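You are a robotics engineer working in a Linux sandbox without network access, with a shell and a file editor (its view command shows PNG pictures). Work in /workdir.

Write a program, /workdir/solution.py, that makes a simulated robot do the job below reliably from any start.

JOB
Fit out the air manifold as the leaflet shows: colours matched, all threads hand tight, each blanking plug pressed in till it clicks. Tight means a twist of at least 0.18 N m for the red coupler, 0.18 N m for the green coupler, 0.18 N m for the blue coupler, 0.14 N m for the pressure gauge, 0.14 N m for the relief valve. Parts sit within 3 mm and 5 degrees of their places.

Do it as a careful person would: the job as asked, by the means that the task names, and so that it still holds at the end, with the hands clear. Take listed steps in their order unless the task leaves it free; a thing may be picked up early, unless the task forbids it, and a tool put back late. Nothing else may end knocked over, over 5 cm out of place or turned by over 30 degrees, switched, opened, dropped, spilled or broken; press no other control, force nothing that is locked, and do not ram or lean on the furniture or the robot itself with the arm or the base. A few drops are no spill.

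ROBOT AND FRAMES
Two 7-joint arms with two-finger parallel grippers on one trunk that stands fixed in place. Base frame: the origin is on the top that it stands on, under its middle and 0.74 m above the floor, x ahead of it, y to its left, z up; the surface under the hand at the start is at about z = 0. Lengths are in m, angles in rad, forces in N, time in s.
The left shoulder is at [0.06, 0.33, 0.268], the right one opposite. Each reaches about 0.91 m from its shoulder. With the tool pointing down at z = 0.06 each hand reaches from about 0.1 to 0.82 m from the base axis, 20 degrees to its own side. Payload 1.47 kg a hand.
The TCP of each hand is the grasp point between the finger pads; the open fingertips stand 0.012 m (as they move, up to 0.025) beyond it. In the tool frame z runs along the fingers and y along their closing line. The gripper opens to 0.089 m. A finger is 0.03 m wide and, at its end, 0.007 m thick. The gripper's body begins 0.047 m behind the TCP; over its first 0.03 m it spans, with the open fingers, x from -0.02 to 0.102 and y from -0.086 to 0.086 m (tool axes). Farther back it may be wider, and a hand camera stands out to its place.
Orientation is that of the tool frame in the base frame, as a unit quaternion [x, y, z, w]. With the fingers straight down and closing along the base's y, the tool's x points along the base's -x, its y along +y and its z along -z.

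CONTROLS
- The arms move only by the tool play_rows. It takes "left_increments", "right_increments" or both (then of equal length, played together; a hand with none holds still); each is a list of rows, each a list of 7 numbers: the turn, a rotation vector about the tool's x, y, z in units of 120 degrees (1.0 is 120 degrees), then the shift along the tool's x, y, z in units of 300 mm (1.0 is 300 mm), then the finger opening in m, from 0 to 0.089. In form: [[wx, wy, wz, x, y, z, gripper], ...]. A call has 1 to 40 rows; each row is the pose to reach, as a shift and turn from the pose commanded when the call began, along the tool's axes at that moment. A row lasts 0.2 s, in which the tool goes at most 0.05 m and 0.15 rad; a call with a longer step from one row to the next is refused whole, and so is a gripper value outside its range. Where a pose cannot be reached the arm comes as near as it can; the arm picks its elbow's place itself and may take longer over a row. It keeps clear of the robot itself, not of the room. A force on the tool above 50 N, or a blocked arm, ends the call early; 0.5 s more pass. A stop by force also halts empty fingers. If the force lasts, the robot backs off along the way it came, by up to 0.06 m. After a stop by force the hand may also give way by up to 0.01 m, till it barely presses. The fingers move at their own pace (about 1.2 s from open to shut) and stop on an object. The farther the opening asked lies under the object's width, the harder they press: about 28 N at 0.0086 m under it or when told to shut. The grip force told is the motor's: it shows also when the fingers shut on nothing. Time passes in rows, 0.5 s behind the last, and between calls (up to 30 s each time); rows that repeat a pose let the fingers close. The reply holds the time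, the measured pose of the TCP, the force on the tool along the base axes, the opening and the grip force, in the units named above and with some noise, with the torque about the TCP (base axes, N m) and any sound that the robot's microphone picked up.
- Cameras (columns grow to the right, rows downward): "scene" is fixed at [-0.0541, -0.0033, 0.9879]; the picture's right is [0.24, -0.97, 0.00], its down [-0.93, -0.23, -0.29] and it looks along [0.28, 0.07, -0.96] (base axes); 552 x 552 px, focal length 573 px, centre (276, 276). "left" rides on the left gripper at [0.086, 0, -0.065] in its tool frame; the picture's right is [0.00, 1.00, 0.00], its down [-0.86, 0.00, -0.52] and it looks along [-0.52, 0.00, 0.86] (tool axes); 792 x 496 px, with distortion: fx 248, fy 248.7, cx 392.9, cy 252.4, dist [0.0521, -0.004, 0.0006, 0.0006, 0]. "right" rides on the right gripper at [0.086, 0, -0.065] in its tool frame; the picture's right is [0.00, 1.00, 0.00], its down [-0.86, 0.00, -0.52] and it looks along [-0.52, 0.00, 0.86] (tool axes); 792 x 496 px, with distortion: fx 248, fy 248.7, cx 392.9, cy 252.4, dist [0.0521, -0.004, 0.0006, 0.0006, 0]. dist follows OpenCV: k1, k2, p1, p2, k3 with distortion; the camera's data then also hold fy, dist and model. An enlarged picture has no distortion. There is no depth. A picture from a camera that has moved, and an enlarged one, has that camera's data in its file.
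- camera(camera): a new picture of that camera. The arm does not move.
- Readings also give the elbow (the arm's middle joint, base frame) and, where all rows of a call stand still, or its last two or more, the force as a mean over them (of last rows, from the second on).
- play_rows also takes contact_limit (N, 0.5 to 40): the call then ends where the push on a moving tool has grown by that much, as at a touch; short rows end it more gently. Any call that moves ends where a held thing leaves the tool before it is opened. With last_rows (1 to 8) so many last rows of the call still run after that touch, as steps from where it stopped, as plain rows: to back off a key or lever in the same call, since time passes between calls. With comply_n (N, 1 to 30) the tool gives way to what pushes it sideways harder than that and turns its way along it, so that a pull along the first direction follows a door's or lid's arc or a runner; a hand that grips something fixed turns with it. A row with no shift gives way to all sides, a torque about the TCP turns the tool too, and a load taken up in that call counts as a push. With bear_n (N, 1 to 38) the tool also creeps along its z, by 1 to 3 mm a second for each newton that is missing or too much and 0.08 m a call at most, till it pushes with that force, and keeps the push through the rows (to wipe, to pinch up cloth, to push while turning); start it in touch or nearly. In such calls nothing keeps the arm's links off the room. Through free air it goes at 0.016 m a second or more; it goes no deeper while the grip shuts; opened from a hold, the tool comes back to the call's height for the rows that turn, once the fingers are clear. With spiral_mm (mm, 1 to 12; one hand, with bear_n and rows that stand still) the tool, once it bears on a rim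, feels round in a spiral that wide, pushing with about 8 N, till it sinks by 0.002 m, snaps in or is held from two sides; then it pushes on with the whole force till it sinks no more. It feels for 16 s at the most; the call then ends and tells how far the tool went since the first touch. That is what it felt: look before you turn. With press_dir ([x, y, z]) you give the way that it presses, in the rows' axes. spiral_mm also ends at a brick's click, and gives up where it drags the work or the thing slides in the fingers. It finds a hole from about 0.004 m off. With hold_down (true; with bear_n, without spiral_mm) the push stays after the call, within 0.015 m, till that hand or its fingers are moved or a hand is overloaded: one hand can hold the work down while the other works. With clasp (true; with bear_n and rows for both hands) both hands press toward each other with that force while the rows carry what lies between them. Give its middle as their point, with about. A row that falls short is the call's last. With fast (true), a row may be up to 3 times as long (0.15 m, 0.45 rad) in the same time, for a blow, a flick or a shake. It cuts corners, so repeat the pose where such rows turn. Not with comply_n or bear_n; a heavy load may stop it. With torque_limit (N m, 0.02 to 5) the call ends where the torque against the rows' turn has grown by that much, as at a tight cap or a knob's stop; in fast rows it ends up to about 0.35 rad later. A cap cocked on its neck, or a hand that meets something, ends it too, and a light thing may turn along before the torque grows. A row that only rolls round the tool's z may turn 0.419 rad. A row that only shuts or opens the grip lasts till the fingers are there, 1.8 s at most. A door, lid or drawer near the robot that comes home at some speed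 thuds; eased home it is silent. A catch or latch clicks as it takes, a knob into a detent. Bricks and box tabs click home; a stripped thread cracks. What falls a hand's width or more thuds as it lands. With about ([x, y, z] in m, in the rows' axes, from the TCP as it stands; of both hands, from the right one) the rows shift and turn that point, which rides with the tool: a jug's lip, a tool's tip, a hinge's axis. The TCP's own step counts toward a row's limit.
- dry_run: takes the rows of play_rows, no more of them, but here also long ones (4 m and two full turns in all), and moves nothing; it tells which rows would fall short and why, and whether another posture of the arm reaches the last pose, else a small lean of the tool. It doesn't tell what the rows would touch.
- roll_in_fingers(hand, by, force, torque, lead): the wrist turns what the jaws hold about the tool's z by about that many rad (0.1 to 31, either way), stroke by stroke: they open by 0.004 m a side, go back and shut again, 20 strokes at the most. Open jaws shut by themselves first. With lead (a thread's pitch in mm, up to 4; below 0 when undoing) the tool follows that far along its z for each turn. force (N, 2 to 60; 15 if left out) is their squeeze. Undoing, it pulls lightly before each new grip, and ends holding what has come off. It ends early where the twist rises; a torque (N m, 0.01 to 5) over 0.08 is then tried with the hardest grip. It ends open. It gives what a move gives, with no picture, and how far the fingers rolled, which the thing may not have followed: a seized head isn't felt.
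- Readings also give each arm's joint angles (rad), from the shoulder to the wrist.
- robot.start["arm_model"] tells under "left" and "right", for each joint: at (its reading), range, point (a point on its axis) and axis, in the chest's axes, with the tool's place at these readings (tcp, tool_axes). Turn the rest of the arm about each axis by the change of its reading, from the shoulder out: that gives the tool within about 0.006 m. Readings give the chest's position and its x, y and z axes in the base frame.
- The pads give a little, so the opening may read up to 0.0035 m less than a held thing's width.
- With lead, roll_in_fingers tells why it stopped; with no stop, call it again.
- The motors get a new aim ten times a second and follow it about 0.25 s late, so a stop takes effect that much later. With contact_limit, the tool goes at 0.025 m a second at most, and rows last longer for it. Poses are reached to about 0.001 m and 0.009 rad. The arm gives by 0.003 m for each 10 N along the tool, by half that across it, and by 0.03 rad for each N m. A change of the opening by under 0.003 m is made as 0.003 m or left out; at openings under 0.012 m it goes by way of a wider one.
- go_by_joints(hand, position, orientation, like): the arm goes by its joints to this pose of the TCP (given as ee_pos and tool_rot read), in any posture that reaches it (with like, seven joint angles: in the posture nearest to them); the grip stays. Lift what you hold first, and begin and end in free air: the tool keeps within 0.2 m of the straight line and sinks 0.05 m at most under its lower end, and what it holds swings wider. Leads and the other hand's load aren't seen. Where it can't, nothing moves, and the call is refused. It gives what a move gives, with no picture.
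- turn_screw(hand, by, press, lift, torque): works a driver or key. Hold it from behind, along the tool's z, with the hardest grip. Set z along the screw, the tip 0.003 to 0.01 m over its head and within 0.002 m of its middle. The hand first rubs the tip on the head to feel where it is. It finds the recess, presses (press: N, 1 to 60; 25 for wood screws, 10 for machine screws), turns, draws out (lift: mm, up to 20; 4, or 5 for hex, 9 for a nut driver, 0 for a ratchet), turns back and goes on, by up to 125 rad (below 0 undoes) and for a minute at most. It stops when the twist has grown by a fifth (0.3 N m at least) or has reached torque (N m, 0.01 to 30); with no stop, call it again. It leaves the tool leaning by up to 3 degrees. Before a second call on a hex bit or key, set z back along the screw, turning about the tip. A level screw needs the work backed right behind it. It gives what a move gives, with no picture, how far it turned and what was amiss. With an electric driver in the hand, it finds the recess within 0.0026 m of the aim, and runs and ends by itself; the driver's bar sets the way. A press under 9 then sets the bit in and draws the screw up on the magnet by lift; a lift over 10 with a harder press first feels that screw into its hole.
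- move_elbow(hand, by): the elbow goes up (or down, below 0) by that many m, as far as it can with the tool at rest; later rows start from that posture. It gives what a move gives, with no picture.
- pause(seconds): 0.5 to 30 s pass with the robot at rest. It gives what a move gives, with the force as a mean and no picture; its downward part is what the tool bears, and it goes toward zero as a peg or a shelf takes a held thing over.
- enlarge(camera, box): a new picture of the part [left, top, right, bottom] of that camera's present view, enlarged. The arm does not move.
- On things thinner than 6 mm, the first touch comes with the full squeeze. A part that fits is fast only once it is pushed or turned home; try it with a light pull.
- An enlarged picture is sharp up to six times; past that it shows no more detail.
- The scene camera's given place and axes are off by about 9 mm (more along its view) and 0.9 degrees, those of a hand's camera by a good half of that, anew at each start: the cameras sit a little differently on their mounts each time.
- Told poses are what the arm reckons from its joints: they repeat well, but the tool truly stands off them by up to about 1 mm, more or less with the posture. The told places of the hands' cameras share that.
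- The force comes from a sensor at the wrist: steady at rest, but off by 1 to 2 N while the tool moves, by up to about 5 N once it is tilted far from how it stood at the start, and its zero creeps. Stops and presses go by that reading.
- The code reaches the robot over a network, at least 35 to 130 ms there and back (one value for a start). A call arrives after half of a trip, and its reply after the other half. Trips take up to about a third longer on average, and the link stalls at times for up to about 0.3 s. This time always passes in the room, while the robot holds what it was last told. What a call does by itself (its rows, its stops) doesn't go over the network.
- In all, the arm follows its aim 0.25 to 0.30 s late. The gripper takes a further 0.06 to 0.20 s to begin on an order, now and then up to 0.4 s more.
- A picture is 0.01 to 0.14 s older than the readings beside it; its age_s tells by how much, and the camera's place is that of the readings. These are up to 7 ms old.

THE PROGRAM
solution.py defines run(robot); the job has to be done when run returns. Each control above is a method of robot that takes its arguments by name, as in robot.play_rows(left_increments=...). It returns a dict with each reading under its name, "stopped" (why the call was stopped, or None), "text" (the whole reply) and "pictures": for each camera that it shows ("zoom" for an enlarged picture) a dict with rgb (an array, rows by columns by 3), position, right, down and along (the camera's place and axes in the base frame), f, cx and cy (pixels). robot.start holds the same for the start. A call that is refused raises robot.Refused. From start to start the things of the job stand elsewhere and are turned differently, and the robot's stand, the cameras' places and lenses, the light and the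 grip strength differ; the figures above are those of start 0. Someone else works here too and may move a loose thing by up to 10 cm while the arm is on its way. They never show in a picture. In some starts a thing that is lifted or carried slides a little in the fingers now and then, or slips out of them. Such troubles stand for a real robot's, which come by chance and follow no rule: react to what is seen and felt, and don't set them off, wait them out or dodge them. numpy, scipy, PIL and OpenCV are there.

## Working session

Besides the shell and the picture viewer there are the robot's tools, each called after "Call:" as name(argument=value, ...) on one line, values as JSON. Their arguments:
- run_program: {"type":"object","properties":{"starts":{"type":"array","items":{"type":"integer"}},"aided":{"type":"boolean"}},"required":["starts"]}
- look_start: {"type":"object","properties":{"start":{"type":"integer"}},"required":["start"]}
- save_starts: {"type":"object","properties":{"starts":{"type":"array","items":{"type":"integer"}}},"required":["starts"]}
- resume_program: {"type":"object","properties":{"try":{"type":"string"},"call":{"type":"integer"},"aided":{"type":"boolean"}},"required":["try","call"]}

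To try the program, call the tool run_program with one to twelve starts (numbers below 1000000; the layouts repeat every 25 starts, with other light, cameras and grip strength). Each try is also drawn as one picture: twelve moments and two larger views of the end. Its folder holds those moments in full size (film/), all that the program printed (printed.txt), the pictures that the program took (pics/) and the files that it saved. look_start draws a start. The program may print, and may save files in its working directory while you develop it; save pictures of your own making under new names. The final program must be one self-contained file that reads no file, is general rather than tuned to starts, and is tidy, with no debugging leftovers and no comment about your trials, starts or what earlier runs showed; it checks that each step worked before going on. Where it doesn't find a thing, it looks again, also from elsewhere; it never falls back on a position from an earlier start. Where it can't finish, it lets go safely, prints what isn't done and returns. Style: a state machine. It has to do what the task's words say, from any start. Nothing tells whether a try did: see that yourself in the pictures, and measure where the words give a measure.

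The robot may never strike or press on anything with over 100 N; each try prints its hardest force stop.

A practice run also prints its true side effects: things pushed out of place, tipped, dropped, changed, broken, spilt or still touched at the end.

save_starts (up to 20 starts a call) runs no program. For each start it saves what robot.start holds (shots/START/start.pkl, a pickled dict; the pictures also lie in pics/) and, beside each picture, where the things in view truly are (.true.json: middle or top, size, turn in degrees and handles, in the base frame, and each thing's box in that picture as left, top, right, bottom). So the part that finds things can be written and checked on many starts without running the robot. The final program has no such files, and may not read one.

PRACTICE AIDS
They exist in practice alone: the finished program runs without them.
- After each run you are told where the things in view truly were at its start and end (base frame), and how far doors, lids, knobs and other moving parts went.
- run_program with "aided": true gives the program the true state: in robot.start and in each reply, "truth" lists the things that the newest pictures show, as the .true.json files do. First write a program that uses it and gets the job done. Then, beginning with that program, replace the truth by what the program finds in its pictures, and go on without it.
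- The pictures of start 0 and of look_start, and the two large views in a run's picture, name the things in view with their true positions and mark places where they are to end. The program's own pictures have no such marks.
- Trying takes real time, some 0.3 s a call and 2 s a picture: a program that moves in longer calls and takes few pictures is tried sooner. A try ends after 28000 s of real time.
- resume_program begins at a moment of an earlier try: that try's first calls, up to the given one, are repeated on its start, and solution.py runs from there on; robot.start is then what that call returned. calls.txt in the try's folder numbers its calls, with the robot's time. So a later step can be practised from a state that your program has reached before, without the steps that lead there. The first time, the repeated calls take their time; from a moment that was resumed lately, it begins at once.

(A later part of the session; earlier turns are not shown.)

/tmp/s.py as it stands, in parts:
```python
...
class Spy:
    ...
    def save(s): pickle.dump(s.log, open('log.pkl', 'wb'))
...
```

```bash
cd /workdir && ls runs/035_start105 runs/035_start105/pics | head -20; wc -l runs/035_start105/calls.txt; grep -n roll_in runs/035_start105/calls.txt | sed -n 1,12p | cut -c1-330; grep -n -i 'click' runs/035_start105/calls.txt | cut -c1-250 | head
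```

```text
runs/035_start105:
calls.txt
film
film.png
pics
printed.txt
solution.py

runs/035_start105/pics:
000_left.json
000_left.png
000_right.json
000_right.png
000_scene.json
000_scene.png
006_left.json
006_left.png
009_zoom.json
009_zoom.png
010_zoom.json
457 runs/035_start105/calls.txt
169:169 210.6 s roll_in_fingers
171:171 224.2 s roll_in_fingers
173:173 237.9 s roll_in_fingers
175:175 251.2 s roll_in_fingers
177:177 264.9 s roll_in_fingers
179:179 278.2 s roll_in_fingers
181:181 291.6 s roll_in_fingers
183:183 310.5 s roll_in_fingers
207:207 355.5 s roll_in_fingers
209:209 369.1 s roll_in_fingers
211:211 382.6 s roll_in_fingers
213:213 395.7 s roll_in_fingers
```

View /workdir/runs/035_start105/film.png

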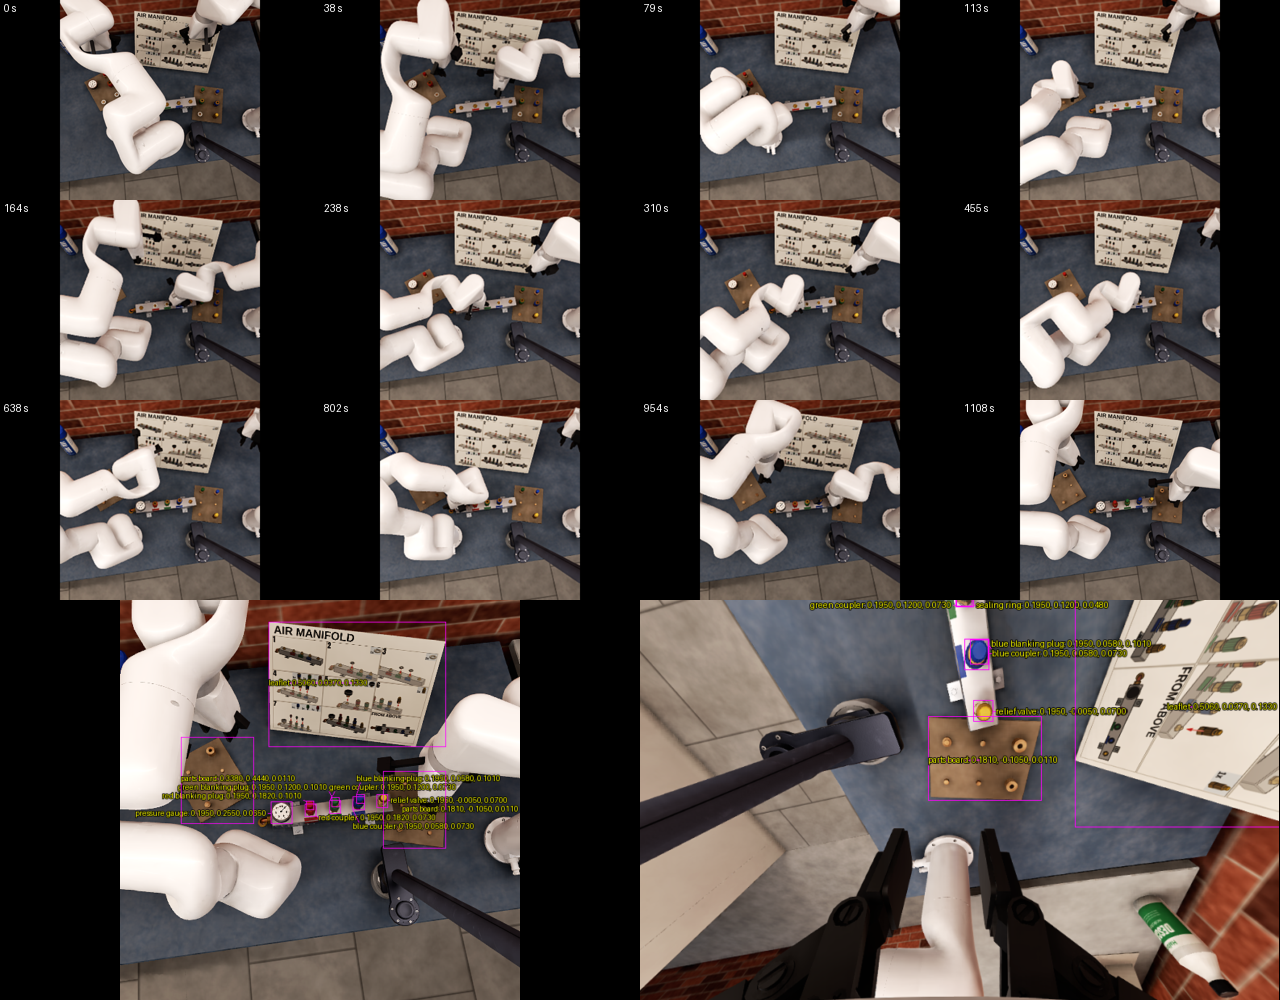

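```bash
cd /workdir && python3 - <<'E'
import re,glob,os
from PIL import Image,ImageDraw
def sheet(run,calls,out,w=320):
    fs=[f for c in calls for f in glob.glob(f'runs/{run}/pics/{c:03d}_zoom.png')]
    n=len(fs); cols=4; h=int(w*496/792)
    S=Image.new('RGB',(cols*w,((n+cols-1)//cols)*h))
    for i,f in enumerate(fs):
        im=Image.open(f).convert('RGB').resize((w,h)); ImageDraw.Draw(im).text((3,3),os.path.basename(f),fill='yellow'); S.paste(im,(i%cols*w,i//cols*h))
    S.save(out)
sheet('035_start105',range(84,190),'v/a105.png')
E
sed -n 84,168p runs/035_start105/calls.txt | grep -c enlarge; grep -n pause runs/035_start109/calls.txt runs/035_start103/calls.txt; grep enlarge runs/035_start103/calls.txt | awk '{printf $1" "}' | cut -c1-500; echo; grep enlarge runs/035_start109/calls.txt | awk '$1>340{printf $1" "}'
```

```text
19
runs/035_start109/calls.txt:371:371 922.0 s pause
7 8 9 11 12 13 15 16 17 19 20 21 23 24 25 27 28 29 34 35 36 38 39 40 42 43 44 46 47 48 50 51 52 54 55 56 59 60 61 62 63 64 65 66 67 69 70 71 72 73 74 75 77 78 81 83 91 92 101 105 107 115 116 122 127 129 138 140 153 154 160 164 166 174 175 201 206 208 216 217 239 246 248 256 257 281 285 287 295 296 325 330 332 340 341 349 368 373 375 384 385 396 401 403 411 412 426 430 432 440 441 453 

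357 363 365 378 380 391 392 400 419 425 427 437 438 457 462 464 472 473 486 490 492 500 501 516 
```

View /workdir/v/a105.png

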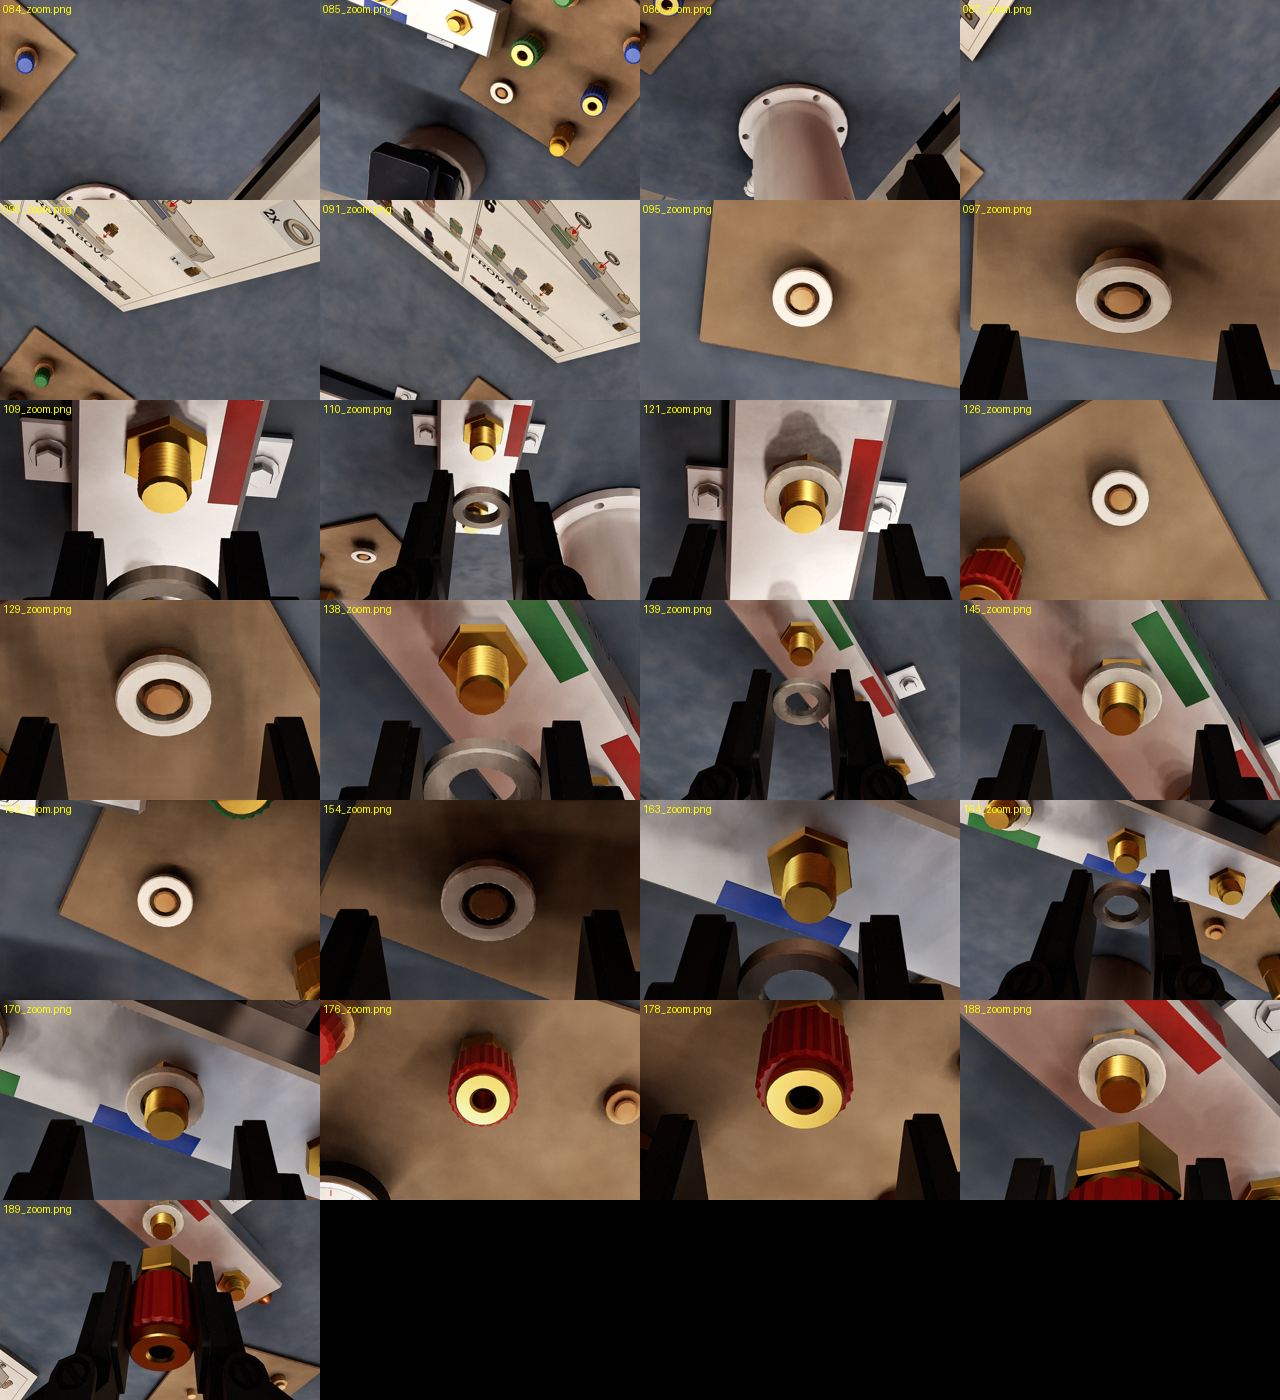

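```bash
cd /workdir && python3 - <<'E'
import re,glob,os
from PIL import Image,ImageDraw
def sheet(fs,out,w=320):
    n=len(fs); cols=4; h=int(w*496/792)
    S=Image.new('RGB',(cols*w,((n+cols-1)//cols)*h))
    for i,f in enumerate(fs):
        im=Image.open(f).convert('RGB').resize((w,h)); ImageDraw.Draw(im).text((3,3),f.split('/')[1][4:]+' '+os.path.basename(f),fill='yellow'); S.paste(im,(i%cols*w,i//cols*h))
    S.save(out)
def pick(run,calls):
    L=[int(l.split()[0]) for l in open(f'runs/{run}/calls.txt') if 'enlarge' in l]
    F=sorted(glob.glob(f'runs/{run}/pics/*_zoom.png')); print(len(L),len(F))
    return [F[L.index(c)] for c in calls]
sheet(pick('035_start103',[127,129,138,140,153,154,160,164])+pick('035_start109',[357,363,365,378,380,391,392,400]),'v/a103.png')
E
sed -n '126,142p' runs/035_start103/calls.txt | tr '\n' ';'; echo; sed -n '362,382p' runs/035_start109/calls.txt | tr '\n' ';'
```

```text
112 112
121 121
126 140.6 s go_by_joints;127 140.7 s enlarge;128 142.7 s play_rows;129 142.8 s enlarge;130 144.0 s play_rows;131 146.6 s play_rows;132 152.2 s play_rows;133 153.8 s play_rows;134 156.5 s play_rows;135 158.4 s play_rows;136 159.4 s go_by_joints;137 161.8 s play_rows;138 161.8 s enlarge;139 165.4 s play_rows;140 165.5 s enlarge;141 167.1 s play_rows;142 183.6 s go_by_joints;
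362 906.9 s go_by_joints;363 907.0 s enlarge;364 908.9 s play_rows;365 909.0 s enlarge;366 910.2 s play_rows;367 914.6 s play_rows;368 916.0 s play_rows;369 918.1 s play_rows;370 919.4 s play_rows;371 922.0 s pause;372 922.8 s play_rows;373 924.1 s play_rows;374 925.9 s play_rows;375 927.8 s play_rows;376 929.2 s go_by_joints;377 931.7 s play_rows;378 931.8 s enlarge;379 935.4 s play_rows;380 935.5 s enlarge;381 937.1 s play_rows;382 947.6 s play_rows;
```

View /workdir/v/a103.png

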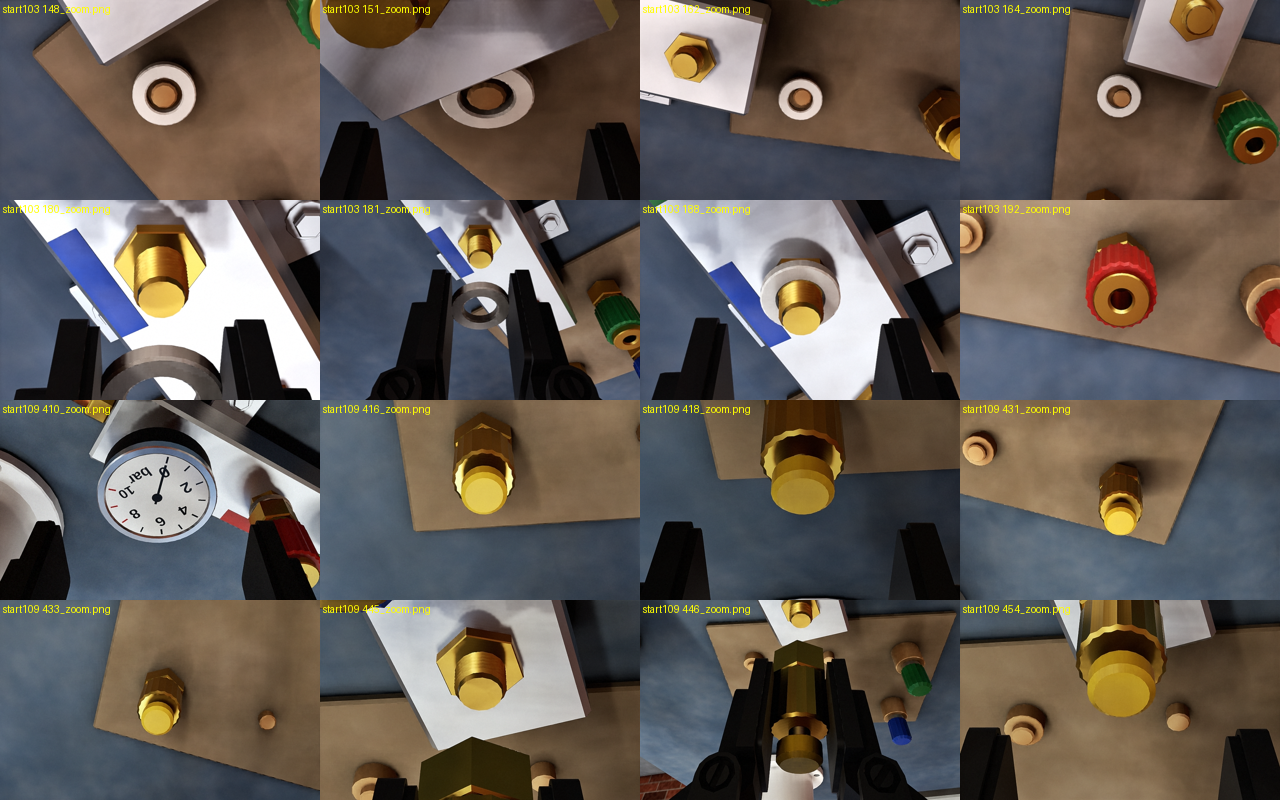

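Call:
run_program(starts=[112,113,114,115,116,117,118,119,120,121,122,123])

```text
start 112: the program ran to its end; ended at 1182 s after 475 calls; force stops 0; side effects: none; picture: runs/036_start112/film.png
truly, at the start (base frame, m): sealing ring middle [0.211, 0.376, 0.015], turned -109.0 degrees; sealing ring middle [0.185, 0.301, 0.015], turned -109.0 degrees; sealing ring middle [0.177, -0.24, 0.015], turned -90.0 degrees; red coupler middle [0.247, 0.279, 0.028], turned -109.0 degrees; red blanking plug middle [0.31, 0.258, 0.027], turned -109.0 degrees; green coupler middle [0.243, -0.24, 0.028], turned -90.0 degrees; green blanking plug middle [0.309, -0.239, 0.027], turned -90.0 degrees; blue coupler middle [0.244, -0.32, 0.028], turned -90.0 degrees; blue blanking plug middle [0.31, -0.319, 0.027], turned -90.0 degrees; pressure gauge middle [0.317, 0.342, 0.024], turned -109.0 degrees; relief valve middle [0.178, -0.32, 0.029], turned -90.0 degrees; parts board middle [0.244, -0.28, 0.011], turned -90.0 degrees; leaflet middle [0.549, 0.109, 0.133], turned -80.0 degrees
truly, at the end (base frame, m): sealing ring middle [0.195, 0.082, 0.048], turned 153.0 degrees; sealing ring middle [0.195, 0.021, 0.048], turned 174.0 degrees; sealing ring middle [0.195, -0.042, 0.048], turned -12.0 degrees; red coupler middle [0.195, 0.082, 0.073], turned -137.0 degrees; red blanking plug middle [0.195, 0.082, 0.101], turned -157.0 degrees; green coupler middle [0.195, 0.02, 0.073], turned -97.0 degrees; green blanking plug middle [0.195, 0.02, 0.101], turned -90.0 degrees; blue coupler middle [0.195, -0.042, 0.073], turned -21.0 degrees; blue blanking plug middle [0.195, -0.042, 0.101], turned -90.0 degrees; pressure gauge middle [0.195, 0.155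, 0.065], turned 170.0 degrees; relief valve middle [0.195, -0.105, 0.07], turned 154.0 degrees; parts board middle [0.244, -0.28, 0.011], turned -89.0 degrees; leaflet middle [0.549, 0.109, 0.133], turned -80.0 degrees; parts board middle [0.26, 0.317, 0.011], turned -109.0 degrees

start 113: the program ran to its end; ended at 1118 s after 454 calls; force stops 0; side effects: none; picture: runs/036_start113/film.png
truly, at the start (base frame, m): sealing ring middle [0.249, 0.372, 0.015], turned -125.0 degrees; sealing ring middle [0.203, 0.307, 0.015], turned -125.0 degrees; sealing ring middle [0.216, -0.312, 0.015], turned -58.0 degrees; red coupler middle [0.257, 0.269, 0.028], turned -125.0 degrees; red blanking plug middle [0.311, 0.23, 0.027], turned -125.0 degrees; green coupler middle [0.271, -0.276, 0.028], turned -58.0 degrees; green blanking plug middle [0.327, -0.241, 0.027], turned -58.0 degrees; blue coupler middle [0.314, -0.344, 0.028], turned -58.0 degrees; blue blanking plug middle [0.37, -0.309, 0.027], turned -58.0 degrees; pressure gauge middle [0.341, 0.31, 0.024], turned -125.0 degrees; relief valve middle [0.258, -0.379, 0.029], turned -58.0 degrees; leaflet middle [0.555, -0.054, 0.133], turned -88.0 degrees; parts board middle [0.293, -0.31, 0.011], turned -58.0 degrees; bottle of descaler middle [0.585, -0.75, 0.1], turned -90.0 degrees; parts board middle [0.28, 0.301, 0.011], turned -125.0 degrees
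truly, at the end (base frame, m): sealing ring middle [0.195, 0.082, 0.048], turned 138.0 degrees; sealing ring middle [0.195, 0.019, 0.048], turned 150.0 degrees; sealing ring middle [0.195, -0.042, 0.048], turned 14.0 degrees; red coupler middle [0.195, 0.082, 0.073], turned -110.0 degrees; red blanking plug middle [0.195, 0.082, 0.101], turned -173.0 degrees; green coupler middle [0.195, 0.02, 0.073], turned -92.0 degrees; green blanking plug middle [0.195, 0.02, 0.101], turned -35.0 degrees; blue coupler middle [0.195, -0.042, 0.073], turned 42.0 degrees; blue blanking plug middle [0.195, -0.042, 0.101], turned -10.0 degrees; pressure gauge middle [0.195, 0.155, 0.065], turned 179.0 degrees; relief valve middle [0.195, -0.105, 0.07], turned 4.0 degrees; parts board middle [0.28, 0.301, 0.011], turned -125.0 degrees; parts board middle [0.293, -0.31, 0.011], turned -58.0 degrees; leaflet middle [0.555, -0.054, 0.133], turned -88.0 degrees; can of leak finder middle [0.605, 0.52, 0.103], turned -90.0 degrees

start 114: the program ran to its end; ended at 1285 s after 485 calls; force stops 0; side effects: none; picture: runs/036_start114/film.png
truly, at the start (base frame, m): sealing ring middle [0.21, -0.445, 0.015], turned -52.0 degrees; red coupler middle [0.143, 0.098, 0.028], turned -90.0 degrees; red blanking plug middle [0.209, 0.098, 0.027], turned -90.0 degrees; green coupler middle [0.262, -0.404, 0.028], turned -52.0 degrees; green blanking plug middle [0.314, -0.363, 0.027], turned -52.0 degrees; blue coupler middle [0.312, -0.467, 0.028], turned -52.0 degrees; blue blanking plug middle [0.363, -0.426, 0.027], turned -52.0 degrees; pressure gauge middle [0.189, 0.18, 0.024], turned -90.0 degrees; relief valve middle [0.26, -0.507, 0.029], turned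 -52.0 degrees; leaflet middle [0.534, -0.263, 0.133], turned -92.0 degrees; parts board middle [0.144, 0.138, 0.011], turned -90.0 degrees
truly, at the end (base frame, m): sealing ring middle [0.195, -0.118, 0.048], turned -100.0 degrees; sealing ring middle [0.195, -0.18, 0.048], turned -114.0 degrees; red coupler middle [0.195, -0.118, 0.073], turned -87.0 degrees; red blanking plug middle [0.195, -0.118, 0.101], turned -102.0 degrees; green coupler middle [0.195, -0.18, 0.073], turned 13.0 degrees; green blanking plug middle [0.195, -0.18, 0.101], turned 7.0 degrees; blue coupler middle [0.195, -0.242, 0.073], turned 35.0 degrees; blue blanking plug middle [0.195, -0.242, 0.101], turned 43.0 degrees; pressure gauge middle [0.195, -0.045, 0.065], turned -75.0 degrees; relief valve middle [0.195, -0.305, 0.07], turned -74.0 degrees; parts board middle [0.144, 0.138, 0.011], turned -90.0 degrees; can of leak finder middle [0.605, 0.32, 0.103], turned -90.0 degrees; leaflet middle [0.534, -0.263, 0.133], turned -92.0 degrees; parts board middle [0.286, -0.436, 0.011], turned -52.0 degrees

start 115: the program ran to its end; ended at 1158 s after 471 calls; force stops 0; side effects: none; picture: runs/036_start115/film.png
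truly, at the start (base frame, m): sealing ring middle [0.264, 0.417, 0.015], turned -108.0 degrees; sealing ring middle [0.239, 0.342, 0.015], turned -108.0 degrees; red coupler middle [0.302, 0.321, 0.028], turned -108.0 degrees; red blanking plug middle [0.364, 0.3, 0.027], turned -108.0 degrees; green coupler middle [0.243, -0.249, 0.028], turned -81.0 degrees; green blanking plug middle [0.308, -0.239, 0.027], turned -81.0 degrees; blue coupler middle [0.255, -0.328, 0.028], turned -81.0 degrees; blue blanking plug middle [0.32, -0.318, 0.027], turned -81.0 degrees; pressure gauge middle [0.37, 0.385, 0.024], turned -108.0 degrees; relief valve middle [0.19, -0.338, 0.029], turned -81.0 degrees; parts board middle [0.249, -0.288, 0.011], turned -81.0 degrees; leaflet middle [0.514, -0.073, 0.133], turned -84.0 degrees; parts board middle [0.314, 0.359, 0.011], turned -108.0 degrees
truly, at the end (base frame, m): sealing ring middle [0.195, 0.082, 0.048], turned -166.0 degrees; sealing ring middle [0.195, 0.019, 0.048], turned 168.0 degrees; sealing ring middle [0.195, -0.042, 0.048], turned -20.0 degrees; red coupler middle [0.195, 0.082, 0.073], turned -142.0 degrees; red blanking plug middle [0.195, 0.082, 0.101], turned 168.0 degrees; green coupler middle [0.195, 0.02, 0.073], turned -38.0 degrees; green blanking plug middle [0.195, 0.02, 0.101], turned -34.0 degrees; blue coupler middle [0.195, -0.042, 0.073], turned -19.0 degrees; blue blanking plug middle [0.195, -0.042, 0.101], turned -33.0 degrees; pressure gauge middle [0.195, 0.155, 0.065], turned -177.0 degrees; relief valve middle [0.195, -0.105, 0.07], turned -31.0 degrees; parts board middle [0.314, 0.359, 0.011], turned -108.0 degrees; leaflet middle [0.514, -0.073, 0.133], turned -84.0 degrees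; parts board middle [0.248, -0.288, 0.011], turned -81.0 degrees; can of leak finder middle [0.605, 0.52, 0.103], turned -90.0 degrees

start 116: the program ran to its end; ended at 1091 s after 437 calls; force stops 0; side effects: none; picture: runs/036_start116/film.png
truly, at the start (base frame, m): sealing ring middle [0.284, 0.377, 0.015], turned -100.0 degrees; sealing ring middle [0.27, 0.298, 0.015], turned -100.0 degrees; sealing ring middle [0.244, -0.194, 0.015], turned -77.0 degrees; red coupler middle [0.335, 0.287, 0.028], turned -100.0 degrees; red blanking plug middle [0.4, 0.275, 0.027], turned -100.0 degrees; green coupler middle [0.308, -0.179, 0.028], turned -77.0 degrees; green blanking plug middle [0.373, -0.165, 0.027], turned -77.0 degrees; blue coupler middle [0.326, -0.258, 0.028], turned -77.0 degrees; blue blanking plug middle [0.39, -0.243, 0.027], turned -77.0 degrees; pressure gauge middle [0.394, 0.359, 0.024], turned -100.0 degrees; relief valve middle [0.261, -0.272, 0.029], turned -77.0 degrees; leaflet middle [0.582, 0.098, 0.133], turned -92.0 degrees; parts board middle [0.317, -0.219, 0.011], turned -77.0 degrees; parts board middle [0.342, 0.326, 0.011], turned -100.0 degrees
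truly, at the end (base frame, m): sealing ring middle [0.195, 0.081, 0.048], turned -124.0 degrees; sealing ring middle [0.195, 0.02, 0.048], turned -75.0 degrees; sealing ring middle [0.195, -0.042, 0.048], turned -102.0 degrees; red coupler middle [0.195, 0.082, 0.073], turned -116.0 degrees; red blanking plug middle [0.195, 0.082, 0.101], turned -148.0 degrees; green coupler middle [0.195, 0.02, 0.073], turned -51.0 degrees; green blanking plug middle [0.195, 0.02, 0.101], turned -53.0 degrees; blue coupler middle [0.195, -0.042, 0.073], turned -72.0 degrees; blue blanking plug middle [0.195, -0.042, 0.101], turned -42.0 degrees; pressure gauge middle [0.195, 0.155, 0.065], turned -85.0 degrees; relief valve middle [0.195, -0.105, 0.07], turned -110.0 degrees; parts board middle [0.342, 0.326, 0.011], turned -100.0 degrees; parts board middle [0.317, -0.218, 0.011], turned -77.0 degrees; leaflet middle [0.582, 0.098, 0.133], turned -92.0 degrees; can of leak finder middle [0.605, 0.52, 0.103], turned -90.0 degrees

start 117: the program ran to its end; ended at 1122 s after 450 calls; force stops 0; side effects: none; picture: runs/036_start117/film.png
truly, at the start (base frame, m): sealing ring middle [0.214, 0.366, 0.015], turned -82.0 degrees; sealing ring middle [0.226, 0.287, 0.015], turned -82.0 degrees; sealing ring middle [0.253, -0.295, 0.015], turned -58.0 degrees; red coupler middle [0.291, 0.296, 0.028], turned -82.0 degrees; red blanking plug middle [0.356, 0.306, 0.027], turned -82.0 degrees; green coupler middle [0.309, -0.26, 0.028], turned -58.0 degrees; green blanking plug middle [0.365, -0.224, 0.027], turned -58.0 degrees; blue coupler middle [0.352, -0.327, 0.028], turned -58.0 degrees; blue blanking plug middle [0.408, -0.292, 0.027], turned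 -58.0 degrees; pressure gauge middle [0.324, 0.384, 0.024], turned -82.0 degrees; relief valve middle [0.296, -0.363, 0.029], turned -58.0 degrees; leaflet middle [0.55, 0.099, 0.133], turned -87.0 degrees; parts board middle [0.331, -0.294, 0.011], turned -58.0 degrees; parts board middle [0.285, 0.336, 0.011], turned -82.0 degrees
truly, at the end (base frame, m): sealing ring middle [0.195, 0.082, 0.048], turned -167.0 degrees; sealing ring middle [0.195, 0.02, 0.048], turned -153.0 degrees; sealing ring middle [0.195, -0.041, 0.048], turned 3.0 degrees; red coupler middle [0.195, 0.082, 0.073], turned -110.0 degrees; red blanking plug middle [0.195, 0.082, 0.101], turned -165.0 degrees; green coupler middle [0.195, 0.02, 0.073], turned -16.0 degrees; green blanking plug middle [0.195, 0.02, 0.101], turned -22.0 degrees; blue coupler middle [0.195, -0.042, 0.073], turned -11.0 degrees; blue blanking plug middle [0.195, -0.042, 0.101], turned -9.0 degrees; pressure gauge middle [0.195, 0.155, 0.065], turned -171.0 degrees; relief valve middle [0.195, -0.105, 0.07], turned -31.0 degrees; parts board middle [0.285, 0.336, 0.011], turned -82.0 degrees; leaflet middle [0.55, 0.099, 0.133], turned -87.0 degrees; parts board middle [0.331, -0.292, 0.011], turned -57.0 degrees; can of leak finder middle [0.605, 0.52, 0.103], turned -90.0 degrees

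start 118: the program ran to its end; ended at 1295 s after 506 calls; force stops 0; side effects: none; picture: runs/036_start118/film.png
truly, at the start (base frame, m): sealing ring middle [0.303, 0.383, 0.015], turned -127.0 degrees; sealing ring middle [0.255, 0.319, 0.015], turned -127.0 degrees; sealing ring middle [0.243, -0.205, 0.015], turned -102.0 degrees; red coupler middle [0.308, 0.279, 0.028], turned -127.0 degrees; red blanking plug middle [0.361, 0.24, 0.027], turned -127.0 degrees; green coupler middle [0.307, -0.219, 0.028], turned -102.0 degrees; green blanking plug middle [0.372, -0.232, 0.027], turned -102.0 degrees; blue coupler middle [0.291, -0.297, 0.028], turned -102.0 degrees; blue blanking plug middle [0.356, -0.311, 0.027], turned -102.0 degrees; pressure gauge middle [0.393, 0.318, 0.024], turned -127.0 degrees; relief valve middle [0.227, -0.284, 0.029], turned -102.0 degrees; leaflet middle [0.583, 0.012, 0.133], turned -91.0 degrees; parts board middle [0.299, -0.258, 0.011], turned -102.0 degrees; parts board middle [0.332, 0.311, 0.011], turned -127.0 degrees
truly, at the end (base frame, m): sealing ring middle [0.195, 0.082, 0.048], turned 148.0 degrees; sealing ring middle [0.195, 0.02, 0.048], turned -180.0 degrees; sealing ring middle [0.195, -0.043, 0.048], turned -125.0 degrees; red coupler middle [0.195, 0.082, 0.073], turned 174.0 degrees; red blanking plug middle [0.195, 0.082, 0.101], turned 173.0 degrees; green coupler middle [0.195, 0.02, 0.073], turned -81.0 degrees; green blanking plug middle [0.195, 0.02, 0.101], turned -47.0 degrees; blue coupler middle [0.195, -0.042, 0.073], turned -65.0 degrees; blue blanking plug middle [0.195, -0.042, 0.101], turned -55.0 degrees; pressure gauge middle [0.195, 0.155, 0.065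], turned 176.0 degrees; relief valve middle [0.195, -0.105, 0.07], turned -76.0 degrees; parts board middle [0.332, 0.311, 0.011], turned -127.0 degrees; leaflet middle [0.583, 0.012, 0.133], turned -91.0 degrees; parts board middle [0.299, -0.258, 0.011], turned -102.0 degrees
coupler on the green port: the right hand was stopped: stopped in row 4 (right hand): the held thing left the tool; the commanded pose is now the measured one
blanking plug on the green port: the right arm was stopped on its way: stopped (right hand): the held thing left the tool; the commanded pose is now the measured one

start 119: the program ran to its end; ended at 1317 s after 498 calls; force stops 0; side effects: none; picture: runs/036_start119/film.png
truly, at the start (base frame, m): sealing ring middle [0.172, 0.636, 0.015], turned -123.0 degrees; sealing ring middle [0.128, 0.569, 0.015], turned -123.0 degrees; sealing ring middle [0.112, -0.041, 0.015], turned -69.0 degrees; red coupler middle [0.184, 0.533, 0.028], turned -123.0 degrees; red blanking plug middle [0.239, 0.497, 0.027], turned -123.0 degrees; green coupler middle [0.174, -0.017, 0.028], turned -69.0 degrees; green blanking plug middle [0.235, 0.006, 0.027], turned -69.0 degrees; blue coupler middle [0.203, -0.092, 0.028], turned -69.0 degrees; blue blanking plug middle [0.264, -0.068, 0.027], turned -69.0 degrees; pressure gauge middle [0.266, 0.578, 0.024], turned -123.0 degrees; relief valve middle [0.141, -0.116, 0.029], turned -69.0 degrees; leaflet middle [0.498, 0.146, 0.133], turned -69.0 degrees; parts board middle [0.188, -0.055, 0.011], turned -69.0 degrees; parts board middle [0.206, 0.567, 0.011], turned -123.0 degrees
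truly, at the end (base frame, m): sealing ring middle [0.195, 0.158, 0.048], turned -159.0 degrees; red coupler middle [0.195, 0.282, 0.073], turned 132.0 degrees; red blanking plug middle [0.195, 0.282, 0.101], turned -158.0 degrees; green coupler middle [0.195, 0.22, 0.073], turned -42.0 degrees; green blanking plug middle [0.195, 0.22, 0.101], turned -70.0 degrees; blue coupler middle [0.195, 0.158, 0.073], turned -49.0 degrees; blue blanking plug middle [0.195, 0.158, 0.101], turned -59.0 degrees; pressure gauge middle [0.195, 0.355, 0.065], turned 83.0 degrees; relief valve middle [0.195, 0.095, 0.07], turned -65.0 degrees; parts board middle [0.188, -0.055, 0.011], turned -69.0 degrees; leaflet middle [0.498, 0.146, 0.133], turned -69.0 degrees

start 120: the program ran to its end; ended at 1223 s after 482 calls; force stops 0; side effects: none; picture: runs/036_start120/film.png
truly, at the start (base frame, m): sealing ring middle [0.251, 0.448, 0.015], turned -57.0 degrees; sealing ring middle [0.294, 0.381, 0.015], turned -57.0 degrees; sealing ring middle [0.076, -0.126, 0.015], turned -96.0 degrees; red coupler middle [0.35, 0.416, 0.028], turned -57.0 degrees; red blanking plug middle [0.405, 0.452, 0.027], turned -57.0 degrees; green coupler middle [0.142, -0.133, 0.028], turned -96.0 degrees; green blanking plug middle [0.207, -0.14, 0.027], turned -96.0 degrees; blue coupler middle [0.134, -0.213, 0.028], turned -96.0 degrees; blue blanking plug middle [0.199, -0.219, 0.027], turned -96.0 degrees; pressure gauge middle [0.344, 0.51, 0.024], turned -57.0 degrees; relief valve middle [0.068, -0.206, 0.029], turned -96.0 degrees; leaflet middle [0.529, -0.002, 0.133], turned -95.0 degrees; parts board middle [0.328, 0.45, 0.011], turned -57.0 degrees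; can of leak finder middle [0.605, 0.62, 0.103], turned -90.0 degrees; parts board middle [0.138, -0.173, 0.011], turned -96.0 degrees
truly, at the end (base frame, m): sealing ring middle [0.195, 0.183, 0.048], turned -155.0 degrees; sealing ring middle [0.195, 0.12, 0.048], turned -83.0 degrees; sealing ring middle [0.195, 0.059, 0.048], turned -99.0 degrees; red coupler middle [0.195, 0.182, 0.073], turned 179.0 degrees; red blanking plug middle [0.195, 0.182, 0.101], turned -165.0 degrees; green coupler middle [0.195, 0.12, 0.073], turned -80.0 degrees; green blanking plug middle [0.195, 0.12, 0.101], turned -47.0 degrees; blue coupler middle [0.195, 0.058, 0.073], turned -102.0 degrees; blue blanking plug middle [0.195, 0.058, 0.101], turned -59.0 degrees; pressure gauge middle [0.195, 0.255, 0.065], turned 98.0 degrees; relief valve middle [0.195, -0.005, 0.07], turned 83.0 degrees; parts board middle [0.328, 0.45, 0.011], turned -57.0 degrees; parts board middle [0.138, -0.173, 0.011], turned -96.0 degrees

start 121: the program ran to its end; ended at 1523 s after 603 calls; force stops 0; side effects: none; picture: runs/036_start121/film.png
truly, at the start (base frame, m): sealing ring middle [0.278, 0.602, 0.015], turned -123.0 degrees; sealing ring middle [0.235, 0.535, 0.015], turned -123.0 degrees; sealing ring middle [0.144, -0.003, 0.015], turned -115.0 degrees; red coupler middle [0.29, 0.499, 0.028], turned -123.0 degrees; red blanking plug middle [0.346, 0.463, 0.027], turned -123.0 degrees; green coupler middle [0.205, -0.03, 0.028], turned -115.0 degrees; green blanking plug middle [0.265, -0.058, 0.027], turned -115.0 degrees; blue coupler middle [0.171, -0.103, 0.028], turned -115.0 degrees; blue blanking plug middle [0.231, -0.131, 0.027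], turned -115.0 degrees; pressure gauge middle [0.372, 0.544, 0.024], turned -123.0 degrees; relief valve middle [0.111, -0.076, 0.029], turned -115.0 degrees; leaflet middle [0.564, 0.107, 0.133], turned -96.0 degrees; parts board middle [0.312, 0.533, 0.011], turned -123.0 degrees; parts board middle [0.188, -0.067, 0.011], turned -115.0 degrees
truly, at the end (base frame, m): sealing ring middle [0.195, 0.158, 0.048], turned -175.0 degrees; red coupler middle [0.195, 0.282, 0.073], turned 158.0 degrees; red blanking plug middle [0.195, 0.282, 0.101], turned -15.0 degrees; green coupler middle [0.195, 0.22, 0.073], turned -80.0 degrees; green blanking plug middle [0.195, 0.22, 0.101], turned -114.0 degrees; blue coupler middle [0.195, 0.158, 0.073], turned -97.0 degrees; blue blanking plug middle [0.195, 0.158, 0.101], turned -105.0 degrees; pressure gauge middle [0.195, 0.355, 0.065], turned -36.0 degrees; relief valve middle [0.195, 0.095, 0.07], turned -50.0 degrees; bottle of descaler middle [0.585, -0.55, 0.1], turned -90.0 degrees; leaflet middle [0.564, 0.107, 0.133], turned -96.0 degrees; parts board middle [0.188, -0.067, 0.011], turned -115.0 degrees
pressure gauge on the gauge port: the thread does not come tight. the jaws are shut, and hold nothing

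start 122: the program ran to its end; ended at 1308 s after 530 calls; force stops 0; side effects: none; picture: runs/036_start122/film.png
truly, at the start (base frame, m): sealing ring middle [0.197, 0.371, 0.015], turned -99.0 degrees; sealing ring middle [0.184, 0.292, 0.015], turned -99.0 degrees; sealing ring middle [0.271, -0.217, 0.015], turned -88.0 degrees; red coupler middle [0.249, 0.281, 0.028], turned -99.0 degrees; red blanking plug middle [0.314, 0.27, 0.027], turned -99.0 degrees; green coupler middle [0.337, -0.215, 0.028], turned -88.0 degrees; green blanking plug middle [0.403, -0.212, 0.027], turned -88.0 degrees; blue coupler middle [0.341, -0.294, 0.028], turned -88.0 degrees; blue blanking plug middle [0.407, -0.292, 0.027], turned -88.0 degrees; pressure gauge middle [0.307, 0.354, 0.024], turned -99.0 degrees; relief valve middle [0.275, -0.297, 0.029], turned -88.0 degrees; leaflet middle [0.54, 0.108, 0.133], turned -88.0 degrees; parts board middle [0.339, -0.255, 0.011], turned -88.0 degrees; parts board middle [0.255, 0.32, 0.011], turned -99.0 degrees
truly, at the end (base frame, m): sealing ring middle [0.195, 0.082, 0.048], turned 144.0 degrees; sealing ring middle [0.195, 0.02, 0.048], turned -171.0 degrees; sealing ring middle [0.196, -0.042, 0.048], turned -65.0 degrees; red coupler middle [0.195, 0.082, 0.073], turned -129.0 degrees; red blanking plug middle [0.195, 0.082, 0.101], turned -123.0 degrees; green coupler middle [0.195, 0.02, 0.073], turned -53.0 degrees; green blanking plug middle [0.195, 0.02, 0.101], turned -64.0 degrees; blue coupler middle [0.195, -0.042, 0.073], turned -33.0 degrees; blue blanking plug middle [0.195, -0.042, 0.101], turned -39.0 degrees; pressure gauge middle [0.195, 0.155, 0.065], turned -169.0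 degrees; relief valve middle [0.195, -0.105, 0.07], turned -74.0 degrees; leaflet middle [0.54, 0.108, 0.133], turned -88.0 degrees; parts board middle [0.255, 0.32, 0.011], turned -99.0 degrees; parts board middle [0.339, -0.255, 0.011], turned -88.0 degrees; can of leak finder middle [0.605, 0.52, 0.103], turned -90.0 degrees

start 123: the program ran to its end; ended at 1142 s after 440 calls; force stops 0; side effects: none; picture: runs/036_start123/film.png
truly, at the start (base frame, m): sealing ring middle [0.271, 0.377, 0.015], turned -121.0 degrees; sealing ring middle [0.23, 0.308, 0.015], turned -121.0 degrees; sealing ring middle [0.256, -0.211, 0.015], turned -122.0 degrees; red coupler middle [0.286, 0.274, 0.028], turned -121.0 degrees; red blanking plug middle [0.343, 0.24, 0.027], turned -121.0 degrees; green coupler middle [0.312, -0.247, 0.028], turned -122.0 degrees; green blanking plug middle [0.368, -0.282, 0.027], turned -122.0 degrees; blue coupler middle [0.269, -0.314, 0.028], turned -122.0 degrees; blue blanking plug middle [0.325, -0.35, 0.027], turned -122.0 degrees; pressure gauge middle [0.367, 0.321, 0.024], turned -121.0 degrees; relief valve middle [0.214, -0.279, 0.029], turned -122.0 degrees; parts board middle [0.291, -0.281, 0.011], turned -122.0 degrees; leaflet middle [0.566, 0.041, 0.133], turned -89.0 degrees
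truly, at the end (base frame, m): sealing ring middle [0.195, 0.081, 0.048], turned 179.0 degrees; sealing ring middle [0.194, 0.02, 0.048], turned 155.0 degrees; sealing ring middle [0.195, -0.042, 0.048], turned -134.0 degrees; red coupler middle [0.195, 0.082, 0.073], turned -140.0 degrees; red blanking plug middle [0.195, 0.082, 0.101], turned -169.0 degrees; green coupler middle [0.195, 0.02, 0.073], turned -102.0 degrees; green blanking plug middle [0.195, 0.02, 0.101], turned -88.0 degrees; blue coupler middle [0.195, -0.042, 0.073], turned -118.0 degrees; blue blanking plug middle [0.195, -0.042, 0.101], turned -74.0 degrees; pressure gauge middle [0.195, 0.155, 0.065], turned -176.0 degrees; relief valve middle [0.195, -0.105, 0.07], turned -86.0 degrees; parts board middle [0.307, 0.308, 0.011], turned -121.0 degrees; leaflet middle [0.566, 0.041, 0.133], turned -89.0 degrees; parts board middle [0.291, -0.28, 0.011], turned -122.0 degrees; can of leak finder middle [0.605, 0.52, 0.103], turned -90.0 degrees
```

```bash
cd /workdir && cat > dev/sheet.py <<'E'
import glob,os
from PIL import Image,ImageDraw
def sheet(fs,out,w=320,cols=4):
    n=len(fs); h=int(w*496/792)
    S=Image.new('RGB',(cols*w,((n+cols-1)//cols)*h))
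    for i,(f,t) in enumerate(fs):
        im=Image.open(f).convert('RGB').resize((w,h)); ImageDraw.Draw(im).text((3,3),t,fill='yellow'); S.paste(im,(i%cols*w,i//cols*h))
    S.save(out)
def calls(run): return [(int(l.split()[0]),float(l.split()[1]),l.split()[3]) for l in open(f'/workdir/runs/{run}/calls.txt') if l.split()[0].isdigit()]
def zooms(run):
    L=[c for c,t,n in calls(run) if n=='enlarge']
    F=sorted(glob.glob(f'/workdir/runs/{run}/pics/*_zoom.png'),key=lambda f:int(os.path.basename(f).split('_')[0]))
    assert len(L)==len(F),(len(L),len(F))
    return dict(zip(L,F))
def pick(run,cs): Z=zooms(run); return [(Z[c],f'{run[9:]} call {c}') for c in cs if c in Z]
def roll_groups(run):
    R=[c for c,t,n in calls(run) if n=='roll_in_fingers']; G=[[R[0]]]
    for c in R[1:]:
        if c-G[-1][-1]>4: G.append([])
        G[-1].append(c)
    return G
def before_roll(run,k,back=2):
    Z=[c for c in zooms(run) if c<roll_groups(run)[k][0]]; return Z[-back]
E
cd dev && python3 - <<'E'
from sheet import *
fs=[]
for run,ks in (('036_start114',[2]),('036_start119',[0,1]),('036_start121',[0,1])):
    print(run,[(g[0],g[-1],len(g)) for g in roll_groups(run)])
    for k in ks: fs+=pick(run,[before_roll(run,k,2)])
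G=roll_groups('036_start121')
fs+=pick('036_start121',range(G[2][-1]+4,G[-1][0]-12))
print(len(fs)); sheet(fs,'../v/a121.png',w=256,cols=5)
print(';'.join(f'{c} {t:.0f} {n[:4]}' for c,t,n in calls('036_start121') if G[3][0]-8<c<G[4][-1]+6))
E
```

```text
036_start114 [(189, 205, 9), (229, 243, 8), (266, 284, 10), (314, 328, 8), (358, 398, 21)]
036_start119 [(181, 207, 14), (244, 270, 14), (296, 312, 9), (341, 367, 14), (390, 404, 8)]
036_start121 [(198, 222, 13), (257, 273, 9), (298, 314, 9), (344, 344, 1), (426, 462, 19), (485, 499, 8)]
32
337 785 play;338 786 play;339 787 go_b;340 789 play;341 789 enla;342 792 play;343 795 play;344 798 roll;345 800 play;346 802 play;347 804 play;348 805 go_b;349 807 play;350 808 enla;351 811 play;352 811 enla;353 813 play;354 835 go_b;355 837 go_b;356 839 go_b;357 840 go_b;358 840 enla;359 840 enla;360 841 enla;361 841 enla;362 841 enla;363 841 enla;364 841 enla;365 841 enla;366 842 enla;367 842 enla;368 862 go_b;369 865 play;370 865 enla;371 869 play;372 869 enla;373 871 play;374 886 play;375 887 go_b;376 893 play;377 898 play;378 899 play;379 900 play;380 902 play;381 905 play;382 907 go_b;383 908 go_b;384 910 go_b;385 916 play;386 922 play;387 923 play;388 926 play;389 928 play;390 930 go_b;391 931 go_b;392 934 play;393 934 enla;394 938 play;395 938 enla;396 939 play;397 952 go_b;398 953 play;399 954 go_b;400 960 play;401 964 play;402 966 play;403 968 play;404 970 play;405 972 go_b;406 974 go_b;407 976 play;408 976 enla;409 976 enla;410 979 play;411 981 play;412 982 play;413 985 play;414 986 play;415 988 go_b;416 990 go_b;417 992 go_b;418 994 go_b;419 995 go_b;420 997 go_b;421 998 go_b;422 1000 play;423 1000 enla;424 1003 play;425 1005 play;426 1012 roll;427 1015 play;428 1022 roll;429 1025 play;430 1032 roll;431 1035 play;432 1042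 roll;433 1044 play;434 1051 roll;435 1054 play;436 1061 roll;437 1064 play;438 1071 roll;439 1073 play;440 1080 roll;441 1083 play;442 1090 roll;443 1093 play;444 1100 roll;445 1102 play;446 1110 roll;447 1112 play;448 1119 roll;449 1122 play;450 1129 roll;451 1132 play;452 1139 roll;453 1142 play;454 1148 roll;455 1151 play;456 1158 roll;457 1161 play;458 1168 roll;459 1170 play;460 1177 roll;461 1180 play;462 1195 roll;463 1196 play;464 1196 enla;465 1198 play;466 1201 play;467 1203 go_b
```

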